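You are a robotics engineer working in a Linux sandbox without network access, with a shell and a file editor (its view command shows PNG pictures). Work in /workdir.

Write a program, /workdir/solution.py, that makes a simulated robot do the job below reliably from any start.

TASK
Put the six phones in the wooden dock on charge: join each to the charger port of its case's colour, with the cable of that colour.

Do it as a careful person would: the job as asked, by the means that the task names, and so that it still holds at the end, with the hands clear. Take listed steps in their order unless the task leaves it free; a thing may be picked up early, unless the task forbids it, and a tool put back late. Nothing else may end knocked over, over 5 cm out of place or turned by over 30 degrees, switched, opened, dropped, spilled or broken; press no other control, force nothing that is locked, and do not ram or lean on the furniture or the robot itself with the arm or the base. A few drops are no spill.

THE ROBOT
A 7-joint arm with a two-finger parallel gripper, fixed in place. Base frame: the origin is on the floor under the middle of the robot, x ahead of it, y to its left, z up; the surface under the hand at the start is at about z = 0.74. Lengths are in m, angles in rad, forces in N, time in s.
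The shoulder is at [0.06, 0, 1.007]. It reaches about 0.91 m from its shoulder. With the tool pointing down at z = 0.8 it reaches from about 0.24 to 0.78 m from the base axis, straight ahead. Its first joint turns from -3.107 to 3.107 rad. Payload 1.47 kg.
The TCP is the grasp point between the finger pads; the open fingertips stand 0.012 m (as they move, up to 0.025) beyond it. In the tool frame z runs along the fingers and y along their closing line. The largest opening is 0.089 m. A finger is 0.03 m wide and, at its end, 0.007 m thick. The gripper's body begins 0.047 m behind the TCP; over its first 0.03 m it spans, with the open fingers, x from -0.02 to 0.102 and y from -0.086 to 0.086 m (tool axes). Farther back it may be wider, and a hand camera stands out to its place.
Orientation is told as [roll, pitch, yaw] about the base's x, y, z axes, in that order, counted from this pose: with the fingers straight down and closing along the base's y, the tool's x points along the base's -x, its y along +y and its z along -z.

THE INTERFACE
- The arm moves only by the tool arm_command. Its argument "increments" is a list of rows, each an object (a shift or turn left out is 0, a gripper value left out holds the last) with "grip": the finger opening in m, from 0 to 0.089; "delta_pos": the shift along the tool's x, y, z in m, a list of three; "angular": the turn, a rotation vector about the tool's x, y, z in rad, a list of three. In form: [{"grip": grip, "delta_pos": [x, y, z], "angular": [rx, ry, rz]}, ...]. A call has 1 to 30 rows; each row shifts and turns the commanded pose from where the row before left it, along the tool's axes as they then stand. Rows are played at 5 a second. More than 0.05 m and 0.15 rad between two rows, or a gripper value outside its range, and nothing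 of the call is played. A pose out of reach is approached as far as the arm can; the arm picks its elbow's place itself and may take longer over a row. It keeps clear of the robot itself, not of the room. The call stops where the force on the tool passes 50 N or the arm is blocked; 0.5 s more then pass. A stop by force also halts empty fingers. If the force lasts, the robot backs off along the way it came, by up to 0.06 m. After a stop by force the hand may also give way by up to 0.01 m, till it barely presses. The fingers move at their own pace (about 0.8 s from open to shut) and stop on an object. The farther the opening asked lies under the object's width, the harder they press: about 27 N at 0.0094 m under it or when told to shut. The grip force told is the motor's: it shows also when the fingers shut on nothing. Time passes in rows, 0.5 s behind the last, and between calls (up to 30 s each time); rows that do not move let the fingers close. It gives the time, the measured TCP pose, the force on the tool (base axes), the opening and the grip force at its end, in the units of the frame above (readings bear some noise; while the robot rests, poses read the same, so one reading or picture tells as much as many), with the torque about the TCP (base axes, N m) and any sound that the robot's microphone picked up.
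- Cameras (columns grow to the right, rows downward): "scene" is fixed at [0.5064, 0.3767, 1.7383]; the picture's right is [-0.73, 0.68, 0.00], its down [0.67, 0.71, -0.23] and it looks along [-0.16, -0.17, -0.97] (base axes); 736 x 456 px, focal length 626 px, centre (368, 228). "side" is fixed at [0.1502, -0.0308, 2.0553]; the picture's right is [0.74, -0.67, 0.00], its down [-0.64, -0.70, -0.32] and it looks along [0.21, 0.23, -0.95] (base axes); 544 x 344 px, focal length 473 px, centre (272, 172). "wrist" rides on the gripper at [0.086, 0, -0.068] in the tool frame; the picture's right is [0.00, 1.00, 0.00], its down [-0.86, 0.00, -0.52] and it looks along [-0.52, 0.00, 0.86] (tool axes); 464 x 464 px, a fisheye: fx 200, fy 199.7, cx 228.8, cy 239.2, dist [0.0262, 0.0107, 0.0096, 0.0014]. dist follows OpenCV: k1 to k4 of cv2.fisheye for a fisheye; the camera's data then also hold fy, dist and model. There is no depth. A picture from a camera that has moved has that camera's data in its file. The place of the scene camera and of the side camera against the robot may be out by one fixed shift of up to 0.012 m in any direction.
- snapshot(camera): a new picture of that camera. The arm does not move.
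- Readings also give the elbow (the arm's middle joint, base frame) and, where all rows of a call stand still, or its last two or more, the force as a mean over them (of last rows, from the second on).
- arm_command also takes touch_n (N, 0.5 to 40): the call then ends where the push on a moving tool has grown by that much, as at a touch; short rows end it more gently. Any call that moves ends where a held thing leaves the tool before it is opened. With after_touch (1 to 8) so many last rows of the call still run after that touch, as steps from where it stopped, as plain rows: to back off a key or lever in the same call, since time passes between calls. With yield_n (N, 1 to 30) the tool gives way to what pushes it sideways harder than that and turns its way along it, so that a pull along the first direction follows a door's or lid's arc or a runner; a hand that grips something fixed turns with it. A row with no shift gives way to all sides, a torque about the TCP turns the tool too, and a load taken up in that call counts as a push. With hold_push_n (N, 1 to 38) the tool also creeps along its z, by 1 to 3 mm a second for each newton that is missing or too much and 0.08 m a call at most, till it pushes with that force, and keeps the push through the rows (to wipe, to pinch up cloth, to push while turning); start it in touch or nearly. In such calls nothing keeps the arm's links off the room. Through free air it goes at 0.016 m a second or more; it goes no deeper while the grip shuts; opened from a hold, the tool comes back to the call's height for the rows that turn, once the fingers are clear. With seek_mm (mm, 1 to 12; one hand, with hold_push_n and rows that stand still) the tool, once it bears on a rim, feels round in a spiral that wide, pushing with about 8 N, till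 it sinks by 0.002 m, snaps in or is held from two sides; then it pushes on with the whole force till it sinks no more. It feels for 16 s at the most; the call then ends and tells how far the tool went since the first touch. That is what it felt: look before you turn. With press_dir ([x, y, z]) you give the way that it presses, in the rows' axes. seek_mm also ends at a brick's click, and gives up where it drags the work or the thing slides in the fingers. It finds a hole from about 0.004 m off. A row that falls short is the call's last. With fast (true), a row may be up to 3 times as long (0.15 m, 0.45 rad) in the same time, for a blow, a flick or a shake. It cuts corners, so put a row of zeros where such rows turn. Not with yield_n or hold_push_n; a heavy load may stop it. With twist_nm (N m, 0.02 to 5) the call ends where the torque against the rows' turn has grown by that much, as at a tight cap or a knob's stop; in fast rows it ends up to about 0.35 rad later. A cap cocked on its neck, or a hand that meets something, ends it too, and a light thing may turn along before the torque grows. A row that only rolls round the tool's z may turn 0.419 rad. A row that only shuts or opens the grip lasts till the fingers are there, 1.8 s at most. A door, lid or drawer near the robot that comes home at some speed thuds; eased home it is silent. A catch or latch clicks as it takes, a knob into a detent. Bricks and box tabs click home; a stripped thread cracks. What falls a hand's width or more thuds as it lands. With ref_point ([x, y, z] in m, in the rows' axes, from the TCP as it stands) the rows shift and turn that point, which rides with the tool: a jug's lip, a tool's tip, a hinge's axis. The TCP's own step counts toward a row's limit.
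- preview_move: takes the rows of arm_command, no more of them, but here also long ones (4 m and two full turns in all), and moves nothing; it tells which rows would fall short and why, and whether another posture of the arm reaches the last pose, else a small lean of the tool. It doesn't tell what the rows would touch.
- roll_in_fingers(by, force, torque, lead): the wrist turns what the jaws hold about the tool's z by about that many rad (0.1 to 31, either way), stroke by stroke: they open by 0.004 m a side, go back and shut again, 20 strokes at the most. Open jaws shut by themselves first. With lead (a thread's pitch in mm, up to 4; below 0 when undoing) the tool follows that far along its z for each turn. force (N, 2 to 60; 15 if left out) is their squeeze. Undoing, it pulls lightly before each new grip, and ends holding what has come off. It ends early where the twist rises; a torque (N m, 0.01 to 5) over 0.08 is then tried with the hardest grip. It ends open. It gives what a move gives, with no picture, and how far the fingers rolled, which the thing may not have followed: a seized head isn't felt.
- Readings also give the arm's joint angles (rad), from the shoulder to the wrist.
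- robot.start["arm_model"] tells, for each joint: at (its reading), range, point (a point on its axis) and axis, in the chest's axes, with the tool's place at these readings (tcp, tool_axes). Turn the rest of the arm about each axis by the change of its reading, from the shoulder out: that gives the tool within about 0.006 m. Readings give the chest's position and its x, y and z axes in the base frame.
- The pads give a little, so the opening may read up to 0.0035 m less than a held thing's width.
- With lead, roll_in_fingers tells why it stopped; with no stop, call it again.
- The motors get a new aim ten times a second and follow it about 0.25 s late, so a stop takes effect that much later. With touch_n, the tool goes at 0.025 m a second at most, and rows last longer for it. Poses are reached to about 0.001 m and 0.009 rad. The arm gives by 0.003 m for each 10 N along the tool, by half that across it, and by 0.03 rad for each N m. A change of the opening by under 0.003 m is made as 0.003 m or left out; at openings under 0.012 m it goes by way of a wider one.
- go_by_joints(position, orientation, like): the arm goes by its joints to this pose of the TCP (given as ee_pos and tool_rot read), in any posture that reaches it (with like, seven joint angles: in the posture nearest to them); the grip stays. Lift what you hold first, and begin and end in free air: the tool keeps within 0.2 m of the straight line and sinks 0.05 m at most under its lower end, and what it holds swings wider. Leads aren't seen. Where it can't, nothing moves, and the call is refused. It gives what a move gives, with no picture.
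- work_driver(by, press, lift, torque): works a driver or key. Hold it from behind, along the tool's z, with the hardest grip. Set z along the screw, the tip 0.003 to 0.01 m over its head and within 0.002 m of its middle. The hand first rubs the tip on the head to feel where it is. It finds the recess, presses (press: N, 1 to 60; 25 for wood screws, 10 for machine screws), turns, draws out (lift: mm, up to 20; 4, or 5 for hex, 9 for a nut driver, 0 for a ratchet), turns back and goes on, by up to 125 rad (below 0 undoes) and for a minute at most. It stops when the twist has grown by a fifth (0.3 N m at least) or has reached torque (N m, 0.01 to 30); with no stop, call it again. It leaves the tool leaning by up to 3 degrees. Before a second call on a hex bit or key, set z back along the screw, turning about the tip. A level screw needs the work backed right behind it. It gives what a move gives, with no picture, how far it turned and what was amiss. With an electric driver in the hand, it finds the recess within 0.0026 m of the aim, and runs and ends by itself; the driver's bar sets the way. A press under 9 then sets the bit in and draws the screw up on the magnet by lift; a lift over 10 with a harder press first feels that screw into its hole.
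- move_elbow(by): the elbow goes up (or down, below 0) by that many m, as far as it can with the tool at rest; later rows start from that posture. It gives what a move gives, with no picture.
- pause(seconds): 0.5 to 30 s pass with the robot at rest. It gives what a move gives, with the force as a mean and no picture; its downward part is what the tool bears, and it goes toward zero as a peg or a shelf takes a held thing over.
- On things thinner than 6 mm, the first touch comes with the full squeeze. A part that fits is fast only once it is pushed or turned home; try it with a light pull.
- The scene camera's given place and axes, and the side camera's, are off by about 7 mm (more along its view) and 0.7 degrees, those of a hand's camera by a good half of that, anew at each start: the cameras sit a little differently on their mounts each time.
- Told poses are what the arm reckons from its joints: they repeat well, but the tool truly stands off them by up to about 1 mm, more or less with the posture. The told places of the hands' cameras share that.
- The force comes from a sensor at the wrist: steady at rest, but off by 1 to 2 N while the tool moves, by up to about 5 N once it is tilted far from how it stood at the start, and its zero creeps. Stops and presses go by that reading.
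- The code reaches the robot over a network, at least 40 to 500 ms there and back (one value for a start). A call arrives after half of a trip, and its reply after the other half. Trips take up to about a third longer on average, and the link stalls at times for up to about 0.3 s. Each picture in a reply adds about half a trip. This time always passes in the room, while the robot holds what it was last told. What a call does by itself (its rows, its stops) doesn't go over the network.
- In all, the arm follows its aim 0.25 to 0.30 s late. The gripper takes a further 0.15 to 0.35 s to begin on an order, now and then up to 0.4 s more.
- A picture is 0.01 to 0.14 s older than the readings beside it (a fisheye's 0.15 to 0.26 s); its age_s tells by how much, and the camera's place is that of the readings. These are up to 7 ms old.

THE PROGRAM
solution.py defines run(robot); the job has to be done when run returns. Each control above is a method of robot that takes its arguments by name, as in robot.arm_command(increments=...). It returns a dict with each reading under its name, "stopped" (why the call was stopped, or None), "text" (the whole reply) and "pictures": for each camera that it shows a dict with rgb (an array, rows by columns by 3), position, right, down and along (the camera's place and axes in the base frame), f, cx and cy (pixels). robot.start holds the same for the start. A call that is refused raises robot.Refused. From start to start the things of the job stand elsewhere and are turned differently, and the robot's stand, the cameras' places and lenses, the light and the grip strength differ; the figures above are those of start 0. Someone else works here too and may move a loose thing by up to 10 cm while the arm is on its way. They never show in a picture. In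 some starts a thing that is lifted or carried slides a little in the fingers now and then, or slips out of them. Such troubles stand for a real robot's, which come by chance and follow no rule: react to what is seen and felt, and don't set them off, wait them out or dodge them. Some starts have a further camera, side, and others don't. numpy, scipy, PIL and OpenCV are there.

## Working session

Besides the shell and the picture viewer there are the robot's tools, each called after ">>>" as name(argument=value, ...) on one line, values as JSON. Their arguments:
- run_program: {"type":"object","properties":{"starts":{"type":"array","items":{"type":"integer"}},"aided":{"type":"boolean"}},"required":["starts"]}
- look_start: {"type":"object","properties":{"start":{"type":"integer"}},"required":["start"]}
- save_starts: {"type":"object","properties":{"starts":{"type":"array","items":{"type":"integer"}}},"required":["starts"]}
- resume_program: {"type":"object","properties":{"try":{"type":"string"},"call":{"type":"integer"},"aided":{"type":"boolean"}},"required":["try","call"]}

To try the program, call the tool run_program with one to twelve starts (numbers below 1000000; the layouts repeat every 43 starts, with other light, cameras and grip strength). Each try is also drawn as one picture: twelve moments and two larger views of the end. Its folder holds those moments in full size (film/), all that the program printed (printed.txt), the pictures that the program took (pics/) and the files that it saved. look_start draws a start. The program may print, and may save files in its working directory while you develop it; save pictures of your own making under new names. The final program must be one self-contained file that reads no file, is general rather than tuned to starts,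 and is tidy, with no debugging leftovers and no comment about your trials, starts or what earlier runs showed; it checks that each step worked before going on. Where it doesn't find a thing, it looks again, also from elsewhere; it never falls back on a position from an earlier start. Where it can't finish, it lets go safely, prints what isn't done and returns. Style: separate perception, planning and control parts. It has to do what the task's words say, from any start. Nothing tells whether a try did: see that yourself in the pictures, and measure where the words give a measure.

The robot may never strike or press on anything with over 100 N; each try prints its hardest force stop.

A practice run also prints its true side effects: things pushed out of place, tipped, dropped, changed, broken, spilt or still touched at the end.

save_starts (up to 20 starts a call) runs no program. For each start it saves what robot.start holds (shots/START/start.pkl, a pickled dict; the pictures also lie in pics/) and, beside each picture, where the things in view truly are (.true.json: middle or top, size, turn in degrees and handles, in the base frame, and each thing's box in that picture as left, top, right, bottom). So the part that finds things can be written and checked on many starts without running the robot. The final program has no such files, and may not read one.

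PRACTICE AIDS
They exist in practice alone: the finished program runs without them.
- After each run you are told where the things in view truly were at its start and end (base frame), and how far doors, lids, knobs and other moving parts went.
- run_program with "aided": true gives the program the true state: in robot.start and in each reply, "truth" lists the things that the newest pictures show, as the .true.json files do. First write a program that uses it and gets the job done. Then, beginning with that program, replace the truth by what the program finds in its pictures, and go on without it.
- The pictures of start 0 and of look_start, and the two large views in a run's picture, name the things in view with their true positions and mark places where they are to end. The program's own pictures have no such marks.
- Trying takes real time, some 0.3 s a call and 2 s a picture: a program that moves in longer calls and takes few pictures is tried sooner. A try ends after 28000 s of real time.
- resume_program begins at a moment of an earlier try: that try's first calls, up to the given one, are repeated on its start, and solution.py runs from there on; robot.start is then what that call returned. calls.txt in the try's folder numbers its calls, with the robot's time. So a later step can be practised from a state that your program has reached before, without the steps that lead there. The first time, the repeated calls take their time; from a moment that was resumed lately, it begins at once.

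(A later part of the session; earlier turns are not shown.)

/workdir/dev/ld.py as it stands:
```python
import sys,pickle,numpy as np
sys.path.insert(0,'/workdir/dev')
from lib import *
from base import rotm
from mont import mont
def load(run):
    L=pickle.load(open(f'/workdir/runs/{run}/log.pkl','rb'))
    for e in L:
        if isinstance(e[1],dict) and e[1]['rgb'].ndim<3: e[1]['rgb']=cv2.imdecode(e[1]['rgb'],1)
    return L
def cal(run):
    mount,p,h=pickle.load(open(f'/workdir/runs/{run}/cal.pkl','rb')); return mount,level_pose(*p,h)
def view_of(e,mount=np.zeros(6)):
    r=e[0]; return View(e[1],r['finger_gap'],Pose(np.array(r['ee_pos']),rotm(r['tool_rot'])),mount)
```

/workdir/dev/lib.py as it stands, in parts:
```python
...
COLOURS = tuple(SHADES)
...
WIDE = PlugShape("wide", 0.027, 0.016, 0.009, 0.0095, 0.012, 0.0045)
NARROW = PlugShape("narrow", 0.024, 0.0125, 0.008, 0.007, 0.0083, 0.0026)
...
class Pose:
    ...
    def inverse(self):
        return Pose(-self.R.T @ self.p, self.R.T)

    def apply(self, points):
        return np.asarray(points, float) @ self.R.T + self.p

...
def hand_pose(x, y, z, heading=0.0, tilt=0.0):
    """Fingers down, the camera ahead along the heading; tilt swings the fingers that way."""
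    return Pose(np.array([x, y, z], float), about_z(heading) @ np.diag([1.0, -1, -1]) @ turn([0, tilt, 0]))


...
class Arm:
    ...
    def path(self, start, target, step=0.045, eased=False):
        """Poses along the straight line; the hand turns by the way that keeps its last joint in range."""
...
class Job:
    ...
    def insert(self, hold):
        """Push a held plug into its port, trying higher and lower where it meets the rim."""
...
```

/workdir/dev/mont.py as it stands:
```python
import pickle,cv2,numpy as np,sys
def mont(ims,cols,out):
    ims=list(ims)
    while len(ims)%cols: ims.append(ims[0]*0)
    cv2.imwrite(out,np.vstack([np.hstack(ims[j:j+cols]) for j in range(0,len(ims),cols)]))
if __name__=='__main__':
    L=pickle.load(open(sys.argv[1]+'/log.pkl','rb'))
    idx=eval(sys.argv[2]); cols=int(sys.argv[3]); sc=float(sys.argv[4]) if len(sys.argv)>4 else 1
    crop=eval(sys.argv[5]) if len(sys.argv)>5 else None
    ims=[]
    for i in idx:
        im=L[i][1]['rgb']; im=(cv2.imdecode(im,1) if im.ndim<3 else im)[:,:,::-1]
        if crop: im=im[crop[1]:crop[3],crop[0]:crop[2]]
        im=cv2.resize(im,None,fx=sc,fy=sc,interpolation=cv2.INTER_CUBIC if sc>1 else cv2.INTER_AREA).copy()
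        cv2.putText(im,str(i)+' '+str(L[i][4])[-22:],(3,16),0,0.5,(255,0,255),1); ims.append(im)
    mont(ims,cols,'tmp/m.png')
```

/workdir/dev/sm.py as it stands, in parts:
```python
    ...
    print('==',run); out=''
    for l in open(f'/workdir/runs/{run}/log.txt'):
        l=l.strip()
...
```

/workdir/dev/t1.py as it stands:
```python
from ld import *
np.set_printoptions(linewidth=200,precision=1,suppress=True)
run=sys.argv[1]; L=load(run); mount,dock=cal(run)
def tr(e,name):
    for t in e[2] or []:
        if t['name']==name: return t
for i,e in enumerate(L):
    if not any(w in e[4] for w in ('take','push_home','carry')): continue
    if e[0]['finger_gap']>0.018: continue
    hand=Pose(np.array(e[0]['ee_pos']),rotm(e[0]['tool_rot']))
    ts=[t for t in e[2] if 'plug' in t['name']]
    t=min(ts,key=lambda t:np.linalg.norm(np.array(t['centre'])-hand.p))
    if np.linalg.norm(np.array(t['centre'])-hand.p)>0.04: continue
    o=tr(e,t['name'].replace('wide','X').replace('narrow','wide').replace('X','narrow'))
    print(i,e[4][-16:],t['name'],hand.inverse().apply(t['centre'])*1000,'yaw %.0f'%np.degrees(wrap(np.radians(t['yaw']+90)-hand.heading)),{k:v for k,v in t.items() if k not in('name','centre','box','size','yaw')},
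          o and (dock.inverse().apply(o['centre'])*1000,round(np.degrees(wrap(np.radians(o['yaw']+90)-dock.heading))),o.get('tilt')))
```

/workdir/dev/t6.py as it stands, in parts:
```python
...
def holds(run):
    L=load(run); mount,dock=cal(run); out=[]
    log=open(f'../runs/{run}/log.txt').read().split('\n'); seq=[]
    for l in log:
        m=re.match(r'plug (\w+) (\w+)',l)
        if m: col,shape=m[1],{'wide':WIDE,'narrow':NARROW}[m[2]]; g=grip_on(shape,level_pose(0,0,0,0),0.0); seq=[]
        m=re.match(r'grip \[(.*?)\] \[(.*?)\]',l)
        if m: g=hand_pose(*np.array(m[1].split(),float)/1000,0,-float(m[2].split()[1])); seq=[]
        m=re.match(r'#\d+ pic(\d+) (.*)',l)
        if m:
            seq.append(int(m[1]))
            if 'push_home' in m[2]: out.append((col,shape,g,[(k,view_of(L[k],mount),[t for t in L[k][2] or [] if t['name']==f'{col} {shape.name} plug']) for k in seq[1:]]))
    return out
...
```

View /workdir/tmp/m.png

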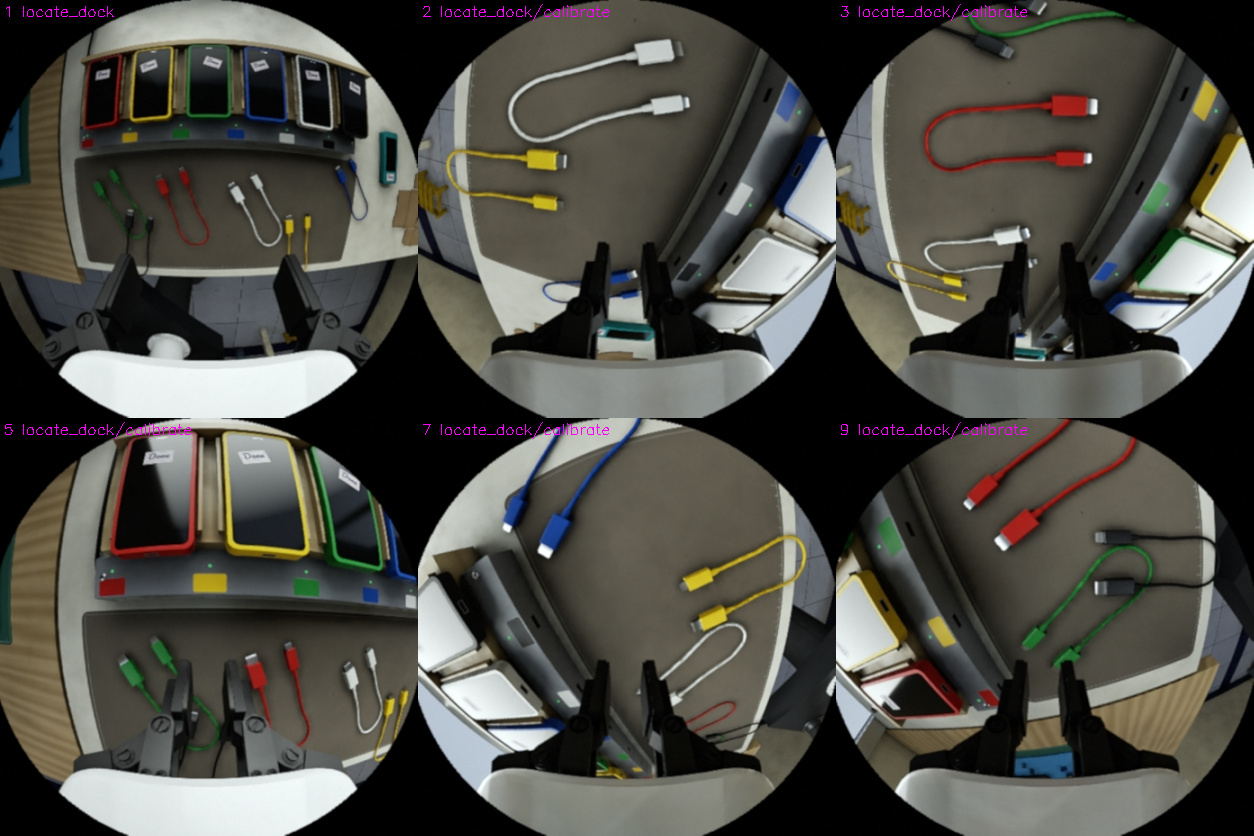

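```bash
cd /workdir; cat > dev/t11.py <<'EOF'
from ld import *
import re,glob
np.set_printoptions(linewidth=200,precision=1,suppress=True)
for s in (0,1,2,4,6,8,9,11,12,13,14):
    run=f'017_start{s}'; L=load(run); mount,dock=cal(run)
    log=open(f'../runs/{run}/log.txt').read().split('\n'); out={}
    for i,l in enumerate(log):
        m=re.match(r'plug (\w+) (\w+)',l)
        if m: col,shape=m[1],m[2]
        if l.startswith('STEP redo'): break
        if l.startswith('press home'):
            p=eval(re.search(r' p(\[.*?\])',log[i+1])[1]); b=COLOURS.index(col)
            out[col,shape]=p[1]+90*b+45*(shape=='narrow')
    print(s,round(dock.heading,1),'W',np.array([out.get((c,'wide'),np.nan) for c in COLOURS]),'N',np.array([out.get((c,'narrow'),np.nan) for c in COLOURS]))
EOF
cd dev; python3 t11.py; cd ..; awk '/^plug black narrow/{f=1} f&&/^#/{print} /press home/{if(f)exit}' runs/017_start8/log.txt | sed 's/join\///; s/plug_in\///' | cut -c1-100 | sed -n '8,32p'
```

```text
0 0.8 W [0.7 0.4 0.5 0.6 0.2 0.6] N [0.6 0.5 0.  0.5 0.4 0.9]
1 -0.0 W [-0.6  0.  -0.8 -0.4 -0.8  0. ] N [-0.6  0.   nan  0.1 -0.7 -1.3]
2 0.8 W [-0.1 -0.1 -0.5 -0.5 -0.3 -0.4] N [-0.2 -1.2 -0.3  0.1 -0.5  0.3]
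4 0.8 W [-0.3 -0.5 -0.3 -0.8 -0.7 -0.7] N [-0.3 -0.5 -1.4 -1.  -0.5 -0.7]
6 0.8 W [0.6 0.7 0.7 0.4 0.2 0.4] N [ 0.3  0.4 -0.1  0.5 -0.7 -0.6]
8 0.8 W [0.5 0.7 0.6 0.8 0.1 0.4] N [ 1.2  0.3  0.1  0.4 -0.4  0.4]
9 -0.0 W [-0.3 -0.9 -0.5 -0.6 -0.7 -0.8] N [-0.3 -0.2 -0.2  0.  -0.2 -0.6]
11 0.8 W [-0.5 -0.3 -0.9 -0.2 -0.7 -0.9] N [-0.7 -0.4 -0.7 -0.8 -0.6 -0.7]
12 0.8 W [0.3 0.9 0.4 nan 0.5 0.4] N [ 0.6 -0.6  0.8  nan  0.5  0.3]
13 -0.0 W [-0.3 -0.5 -0.2 -0.6 -0.6 -0.5] N [-0.6 -0.6 -0.7 -0.4 -0.8 -0.7]
14 0.0 W [0.4 0.7 0.5 0.8 0.4 0.5] N [-0.2  0.4  1.3  0.1  0.   0.4]
#78 take n6 t131.7 p[-36.3, -498.5, 26.3] F[0.1, 0.2, 0.2] g0.0211 j-0.328 
#79 take/set_grip n1 t133.2 p[-36.4, -498.5, 26.4] F[0.0, 0.3, 0.3] g0.0125 j-0.328 
#80 move_cable/bring_round n3 t134.6 p[-43.0, -498.7, 50.5] F[0.1, 0.1, 0.1] g0.0125 j-0.335 
#81 move_cable/bring_round n3 t136.0 p[-39.6, -495.8, 79.6] F[0.2, 0.6, 0.4] g0.0125 j-0.365 
#82 insert n1 t137.0 p[-20.8, -496.1, 79.1] F[-0.3, 0.0, 0.1] g0.0125 j-0.354 
#83 insert/settle n8 t139.4 p[-0.5, -495.1, 78.3] F[-0.4, 0.4, 0.1] g0.0125 j-0.342 
#84 insert/settle n3 t140.9 p[-0.6, -495.4, 79.3] F[-0.4, 0.3, -0.1] g0.0125 j-0.339 
#85 pic21 insert
#86 insert/press n4 t142.9 p[2.1, -495.4, 78.8] F[-0.2, 0.5, 0.1] g0.0125 j-0.335 
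#87 insert/press n4 t144.5 p[4.1, -495.8, 78.8] F[-0.6, 0.2, -0.7] g0.0125 j-0.335 
#88 insert/press n4 t146.1 p[5.8, -495.5, 78.9] F[-2.8, 0.9, 0.5] g0.0125 j-0.333 
#89 insert/press n4 t147.7 p[6.0, -495.7, 79.0] F[-8.8, 2.5, 2.9] g0.0125 j-0.333 
#90 insert/press n4 t149.3 p[6.2, -495.7, 79.1] F[-13.8, 3.8, 4.1] g0.0125 j-0.333 
#91 insert/press n3 t150.6 p[6.0, -495.8, 79.0] F[0.6, 0.8, -0.2] g0.0125 j-0.332 
#92 insert n2 t151.8 p[0.7, -496.5, 79.2] F[-0.1, 0.5, 0.0] g0.0125 j-0.333 
#93 insert/settle n3 t153.2 p[-1.0, -495.0, 80.5] F[0.0, 0.3, 0.0] g0.0125 j-0.337 
#94 insert/settle n3 t154.6 p[0.7, -495.2, 80.5] F[0.0, 0.4, 0.1] g0.0125 j-0.333 
#95 insert/press n4 t156.2 p[2.9, -495.2, 80.8] F[0.1, 0.4, 0.1] g0.0125 j-0.332 
#96 insert/press n4 t157.8 p[4.7, -495.4, 80.9] F[-0.1, 0.5, 0.1] g0.0125 j-0.332 
#97 insert/press n4 t159.3 p[5.3, -495.6, 80.9] F[-4.7, 1.5, 1.6] g0.0125 j-0.332 
#98 insert/press n4 t160.9 p[6.2, -496.1, 79.1] F[-7.4, 1.3, 0.2] g0.0125 j-0.33 
#99 insert/press n4 t162.5 p[6.5, -496.1, 79.2] F[-11.2, 2.8, 1.4] g0.0125 j-0.33 
#100 insert/press n3 t164.1 p[7.5, -495.9, 79.1] F[1.2, 1.6, -0.2] g0.0125 j-0.326 
#101 insert n2 t166.0 p[2.1, -496.8, 79.1] F[-0.8, 0.1, -0.1] g0.0125 j-0.33 
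#102 insert/settle n3 t168.2 p[-0.3, -495.2, 82.4] F[0.0, 0.4, 0.0] g0.0125 j-0.328 
```

```bash
cd /workdir; sed -n '/^#45 /,/^#100 /p' runs/017_start1/log.txt | sed 's/join\///; s/plug_in\///; s/ j-\?[0-9.]* //' | cut -c1-100 | grep -v settle | sed -n '1,60p' | awk 'NR<4||NR>14'; cd dev; python3 t1.py 017_start1 | head -3 | cut -c1-200; cd ..; python3 - <<'EOF'
import sys; sys.path.insert(0,'dev')
from ld import *
L=load('017_start1'); print([(i,e[4][-14:]) for i,e in enumerate(L)][13:26])
EOF
```

```text
#45 move_cable/carry n3 t70.7 p[-87.6, 7.9, 50.7] F[0.3, 0.1, -0.2] g0.0159
#46 move_cable/carry n16 t74.5 p[-75.1, 28.6, 356.7] F[0.3, 0.1, -0.3] g0.0159
#47 move_cable/carry n15 t78.2 p[-75.6, -185.1, 356.8] F[0.3, 0.4, -0.2] g0.0167
press stopped 14.4 0.3
#61 insert/press n4 t101.3 p[-24.8, -179.6, 43.7] F[-1.3, 0.1, 2.2] g0.0159
#62 insert n2 t102.3 p[-29.0, -179.8, 44.0] F[1.5, 0.4, 2.0] g0.0159
#65 insert/press n4 t106.2 p[-28.6, -180.3, 45.7] F[-0.1, 0.3, 0.5] g0.0159
#66 insert/press n4 t107.7 p[-25.9, -180.1, 46.1] F[0.3, 0.1, 0.2] g0.0159
#67 insert/press n4 t109.1 p[-24.9, -179.8, 45.0] F[-2.8, -0.2, 0.8] g0.0159
#68 insert/press n4 t110.6 p[-24.7, -179.8, 44.7] F[-5.4, -0.0, 0.9] g0.0159
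#69 insert/press n4 t112.0 p[-24.3, -180.1, 44.0] F[-9.4, 0.1, 2.1] g0.0159
#70 insert/press n4 t113.4 p[-24.1, -180.0, 43.3] F[-13.4, -0.1, 2.7] g0.0159
press stopped 13.3 0.8
#71 insert/press n4 t114.9 p[-24.4, -180.3, 44.3] F[-1.6, -0.2, 2.2] g0.0159
#72 insert n2 t115.9 p[-28.6, -180.2, 44.2] F[0.9, 0.3, 1.7] g0.0159
#74 insert/press n4 t118.8 p[-28.5, -180.0, 48.0] F[0.6, 0.2, -0.1] g0.0159
#75 insert/press n4 t120.2 p[-26.1, -179.9, 48.1] F[0.2, 0.2, -0.2] g0.0159
#76 insert/press n4 t121.7 p[-24.8, -179.7, 47.7] F[-2.5, 0.5, -0.1] g0.0159
#77 insert/press n4 t123.1 p[-24.7, -179.8, 47.6] F[-7.0, 0.8, 2.9] g0.0159
#78 insert/press n4 t124.5 p[-24.2, -179.9, 46.9] F[-9.7, 0.8, 2.9] g0.0159
#79 insert/press n4 t126.0 p[-23.5, -180.1, 46.4] F[-14.8, -0.6, 4.2] g0.0159
#80 insert/press n4 t127.4 p[-23.1, -180.2, 46.3] F[-17.4, 0.7, 3.9] g0.0159
#81 insert/press n4 t128.9 p[-22.8, -179.9, 46.3] F[-19.9, 0.7, 3.7] g0.0159
#82 insert/press n4 t130.3 p[-21.3, -180.0, 46.6] F[-21.9, -0.3, 2.6] g0.0159
#83 insert/press n4 t131.7 p[-20.2, -180.0, 46.4] F[-23.1, 0.2, 1.7] g0.0159
#84 insert/press n4 t133.2 p[-18.1, -179.8, 46.4] F[-24.1, -0.9, 2.5] g0.0159
press inside 24.4 6.7
#85 insert/press n5 t134.8 p[-18.3, -179.4, 46.9] F[-0.8, -0.1, 1.7] g0.0159
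#86 set_grip n1 t136.5 p[-18.4, -179.3, 46.4] F[-0.1, 0.2, 0.0] g0.024
#88 shove/set_grip n1 t139.8 p[-55.9, -179.8, 44.5] F[0.1, 0.3, -0.1] g0.0081
#89 shove n2 t140.8 p[-55.9, -179.8, 44.5] F[0.3, 0.3, -0.1] g0.0081
#90 shove/press n4 t142.3 p[-53.7, -179.5, 44.6] F[0.1, 0.0, 0.0] g0.0081
#91 shove/press n4 t143.7 p[-51.1, -179.2, 44.6] F[0.3, 0.3, 0.2] g0.0081
#92 shove/press n4 t145.2 p[-48.2, -179.5, 44.5] F[-0.0, 0.3, -0.1] g0.0081
#93 shove/press n4 t146.6 p[-45.6, -179.2, 44.4] F[0.1, 0.1, 0.1] g0.0081
#94 shove/press n4 t148.0 p[-43.2, -179.3, 44.7] F[-0.1, 0.3, 0.1] g0.0081
#95 shove/press n4 t149.5 p[-40.8, -179.1, 44.6] F[-0.0, 0.1, 0.0] g0.0081
#96 shove/press n4 t150.9 p[-38.3, -179.2, 44.8] F[0.2, 0.0, 0.2] g0.0081
#97 shove/press n4 t152.3 p[-36.2, -179.1, 44.8] F[0.2, 0.5, 0.1] g0.0081
#98 shove/press n4 t153.8 p[-32.8, -179.4, 44.7] F[0.1, 0.3, 0.3] g0.0081
#99 shove/press n4 t155.2 p[-30.4, -179.4, 44.7] F[0.1, 0.2, 0.0] g0.0081
#100 shove/press n4 t156.7 p[-28.1, -179.2, 45.0] F[0.4, 0.3, 0.1] g0.0081
[(13, 'survey'), (14, 'join/inspect'), (15, 'join/inspect'), (16, 'join/take'), (17, 'plug_in/insert'), (18, 'survey'), (19, 'survey'), (20, 'survey'), (21, 'survey'), (22, 'park/inspect'), (23, 'park/inspect'), (24, 'park/take'), (25, 'survey')]
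```

```bash
cd /workdir; cat > dev/t12.py <<'EOF'
from t6 import *
np.set_printoptions(linewidth=200,precision=1,suppress=True)
def inhand(run):
    L=load(run); mount,dock=cal(run); out=[]
    for l in open(f'../runs/{run}/log.txt'):
        m=re.match(r'plug (\w+) (\w+)',l)
        if m: col,shape=m[1],{'wide':WIDE,'narrow':NARROW}[m[2]]
        m=re.match(r'STEP redo (\w+)',l)
        if m: col,shape=m[1],WIDE
        m=re.match(r'grip \[(.*?)\] \[(.*?)\]',l)
        if m: g=hand_pose(*np.array(m[1].split(),float)/1000,0,-float(m[2].split()[1]))
        m=re.match(r'#(\d+) pic(\d+) .*insert',l)
        if m:
            k=int(m[2]); v=view_of(L[k],mount); P=v.hand@g.inverse()
            t=[t for t in L[k][2] or [] if t['name']==f'{col} {shape.name} plug']
            out.append([m[1],col,shape,v,P,t and (P.inverse().apply(t[0]['centre'])*1000,t[0]['tilt']),''])
        if l.startswith('press') and out: out[-1][-1]+=l.split()[1][0]
    return out
if __name__=='__main__':
  for run in sys.argv[1:]:
    for n,col,shape,v,P,t,r in inhand(run):
        if t and (abs(t[0][2])>1.5 or abs(t[1]-90)>2 or r[0]!='h'): print(run,n,col,shape.name,t,r[:9])
EOF
cd dev; python3 t12.py 017_start{0,1,2,4,6,8,9,11,12,13,14}; cd ..; for s in 0 1 2 4 6 8 9 11 12 13 14; do echo -n "$s: "; grep -E 'carry|bring_round' runs/017_start$s/log.txt | grep -oE ' g0.0[0-9]+' | sort | uniq -c | tr -s ' \n' ' '; echo; done; python3 dev/mont.py runs/017_start1 '[16,17,18,19]' 2 1.4
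```

```text
017_start0 335 white narrow (array([ 0.2,  0.4, -0.6]), 90) sh
017_start0 489 black narrow (array([0.6, 0.4, 0. ]), 90) ssssssshs
017_start0 768 green wide (array([ 1.8,  0. , -2. ]), 92) h
017_start1 54 green wide (array([ 3.3,  0.5, -8.1]), 127) ssif
017_start1 312 black wide (array([ 1.3, -0.3,  0. ]), 95) h
017_start6 194 white wide (array([ 0.4, -0.9, -0.8]), 95) h
017_start6 222 white narrow (array([ 0.2, -0.1, -1.8]), 94) h
017_start6 366 black narrow (array([-0.6, -0.4, -2.5]), 97) h
017_start8 85 black narrow (array([-1.9,  0.1,  0.2]), 90) sssssssh
017_start8 433 white narrow (array([-2.8, -0. ,  0.8]), 90) sh
017_start9 229 red narrow (array([-1.3, -0.1,  0.8]), 89) sh
017_start12 52 yellow wide (array([ 1.4,  0. , -0.5]), 94) h
017_start12 421 white narrow (array([-1. , -0.1,  0.1]), 92) shsisii
017_start13 190 red wide (array([ 0.9, -0.3, -0.9]), 98) h
017_start13 479 green wide (array([ 0.8, -0. ,  1.2]), 87) h
017_start13 510 green narrow (array([-0.2,  0. , -0.4]), 93) hssis
017_start14 52 black wide (array([ 1. ,  0.4, -0.5]), 94) h
017_start14 83 black narrow (array([-0.2, -0.3,  0.3]), 90) sssssssh
017_start14 188 red wide (array([ 0.8,  0.5, -0.5]), 93) h
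0:  12 g0.0123 72 g0.016 
1:  16 g0.0124 62 g0.0159 3 g0.0165 7 g0.0167 
2:  12 g0.0126 54 g0.0159 
4:  12 g0.0125 42 g0.016 
6:  12 g0.0123 36 g0.0161 
8:  12 g0.0125 36 g0.016 
9:  12 g0.0125 36 g0.0158 
11:  12 g0.0123 42 g0.0159 
12:  16 g0.0124 36 g0.0159 
13:  12 g0.0123 48 g0.016 
14:  12 g0.0124 42 g0.0161 
```

View /workdir/tmp/m.png

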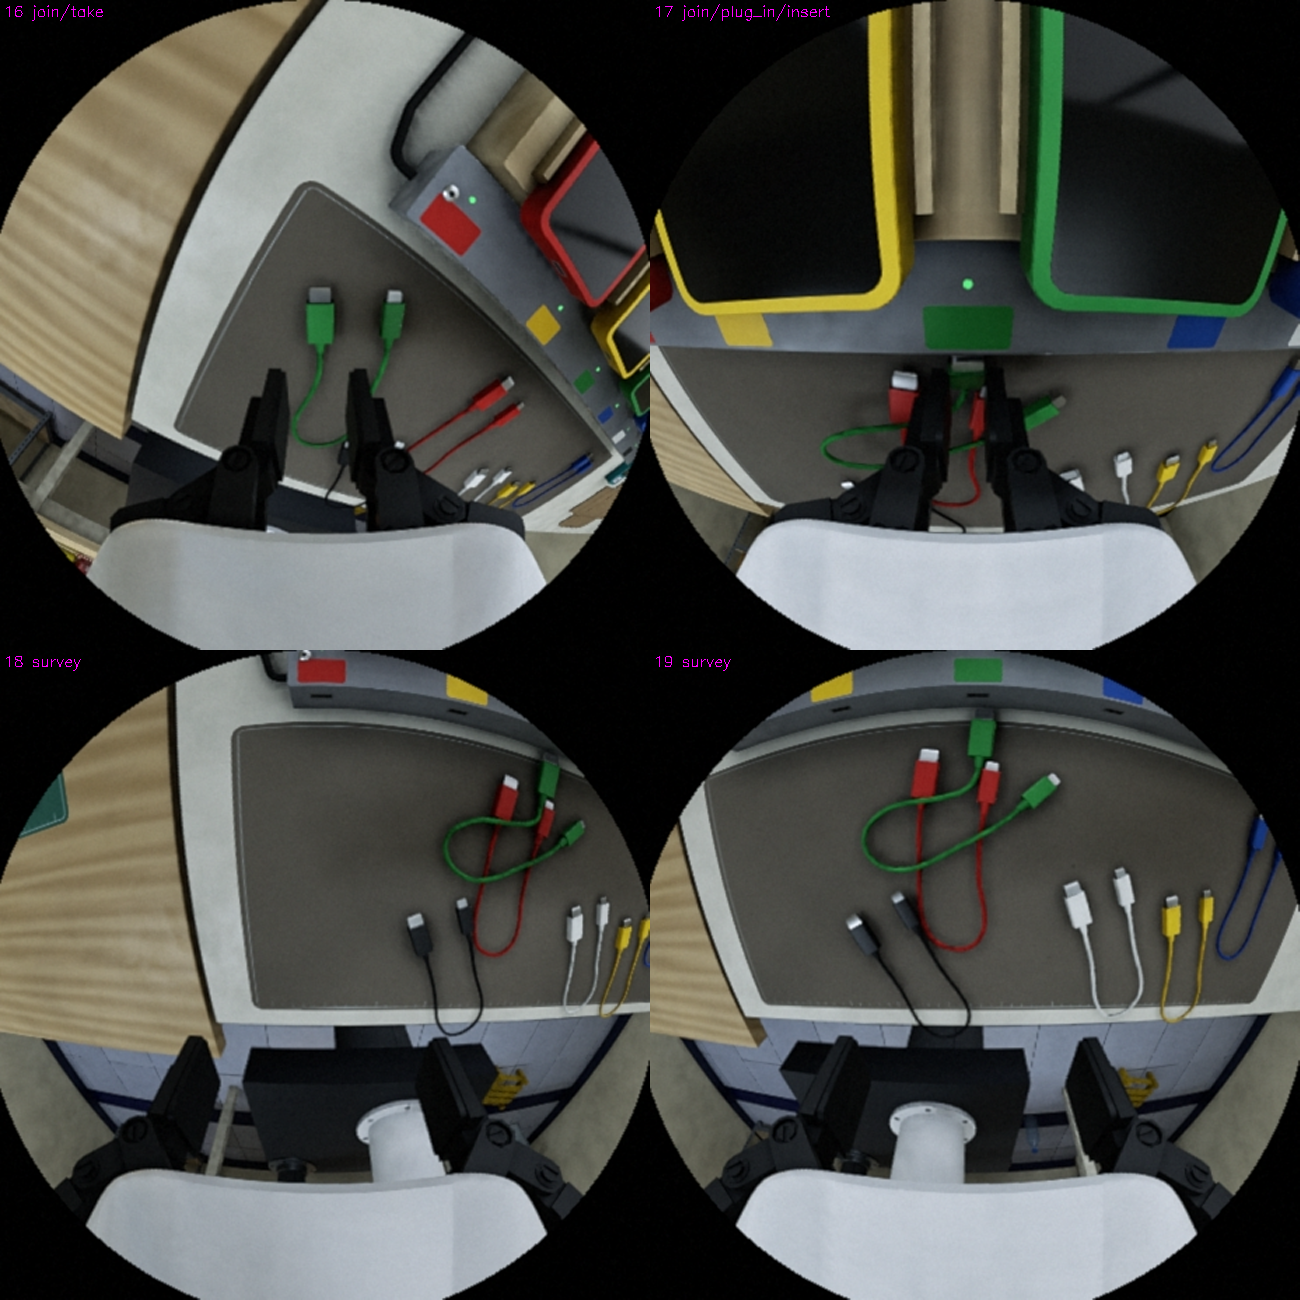

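```bash
cd /workdir; cat > dev/pk.py <<'EOF'
# pk.py cols scale crop run:call run:call ...   (first picture at or after a call)
import sys,re,pickle,cv2,numpy as np
from mont import mont
cols,sc,crop=int(sys.argv[1]),float(sys.argv[2]),eval(sys.argv[3]); ims=[]; C={}
for a in sys.argv[4:]:
    run,calls=a.split(':')
    if run not in C: C[run]=pickle.load(open(f'/workdir/runs/{run}/log.pkl','rb'))
    P=[(int(m[1]),int(m[2])) for m in re.finditer(r'#(\d+) pic(\d+)',open(f'/workdir/runs/{run}/log.txt').read())]
    for c in calls.split(','):
        c,_,o=c.partition('+'); j=next(i for i,(n,k) in enumerate(P) if n>=int(c))+int(o or 0); n,k=P[j]
        im=cv2.imdecode(C[run][k][1]['rgb'],1)[:,:,::-1]
        if crop: im=im[crop[1]:crop[3],crop[0]:crop[2]]
        im=cv2.resize(im,None,fx=sc,fy=sc,interpolation=cv2.INTER_CUBIC if sc>1 else cv2.INTER_AREA).copy()
        cv2.putText(im,f'{run[9:]} #{n} {C[run][k][4][-12:]}',(3,16),0,0.5,(255,0,255),1); ims.append(im)
mont(ims,cols,'/workdir/tmp/m.png')
EOF
python3 dev/pk.py 4 0.9 '(32,0,432,360)' 017_start1:530+4,590,741,741+2 017_start12:452,452+2,534,534+2 017_start0:510,510+3,752,796; grep -n 'check_seats' runs/017_start0/log.txt | head -3 | cut -c1-100
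```

```text
657:#563 check_seats n6 t803.8 p[-110.4, -471.1, 109.9] F[0.4, -0.2, 0.5] g0.0256 j0.136 
658:#564 pic89 check_seats
661:#565 check_seats n6 t805.8 p[-110.6, -381.0, 109.0] F[0.0, -0.4, 0.6] g0.0256 j0.182 
```

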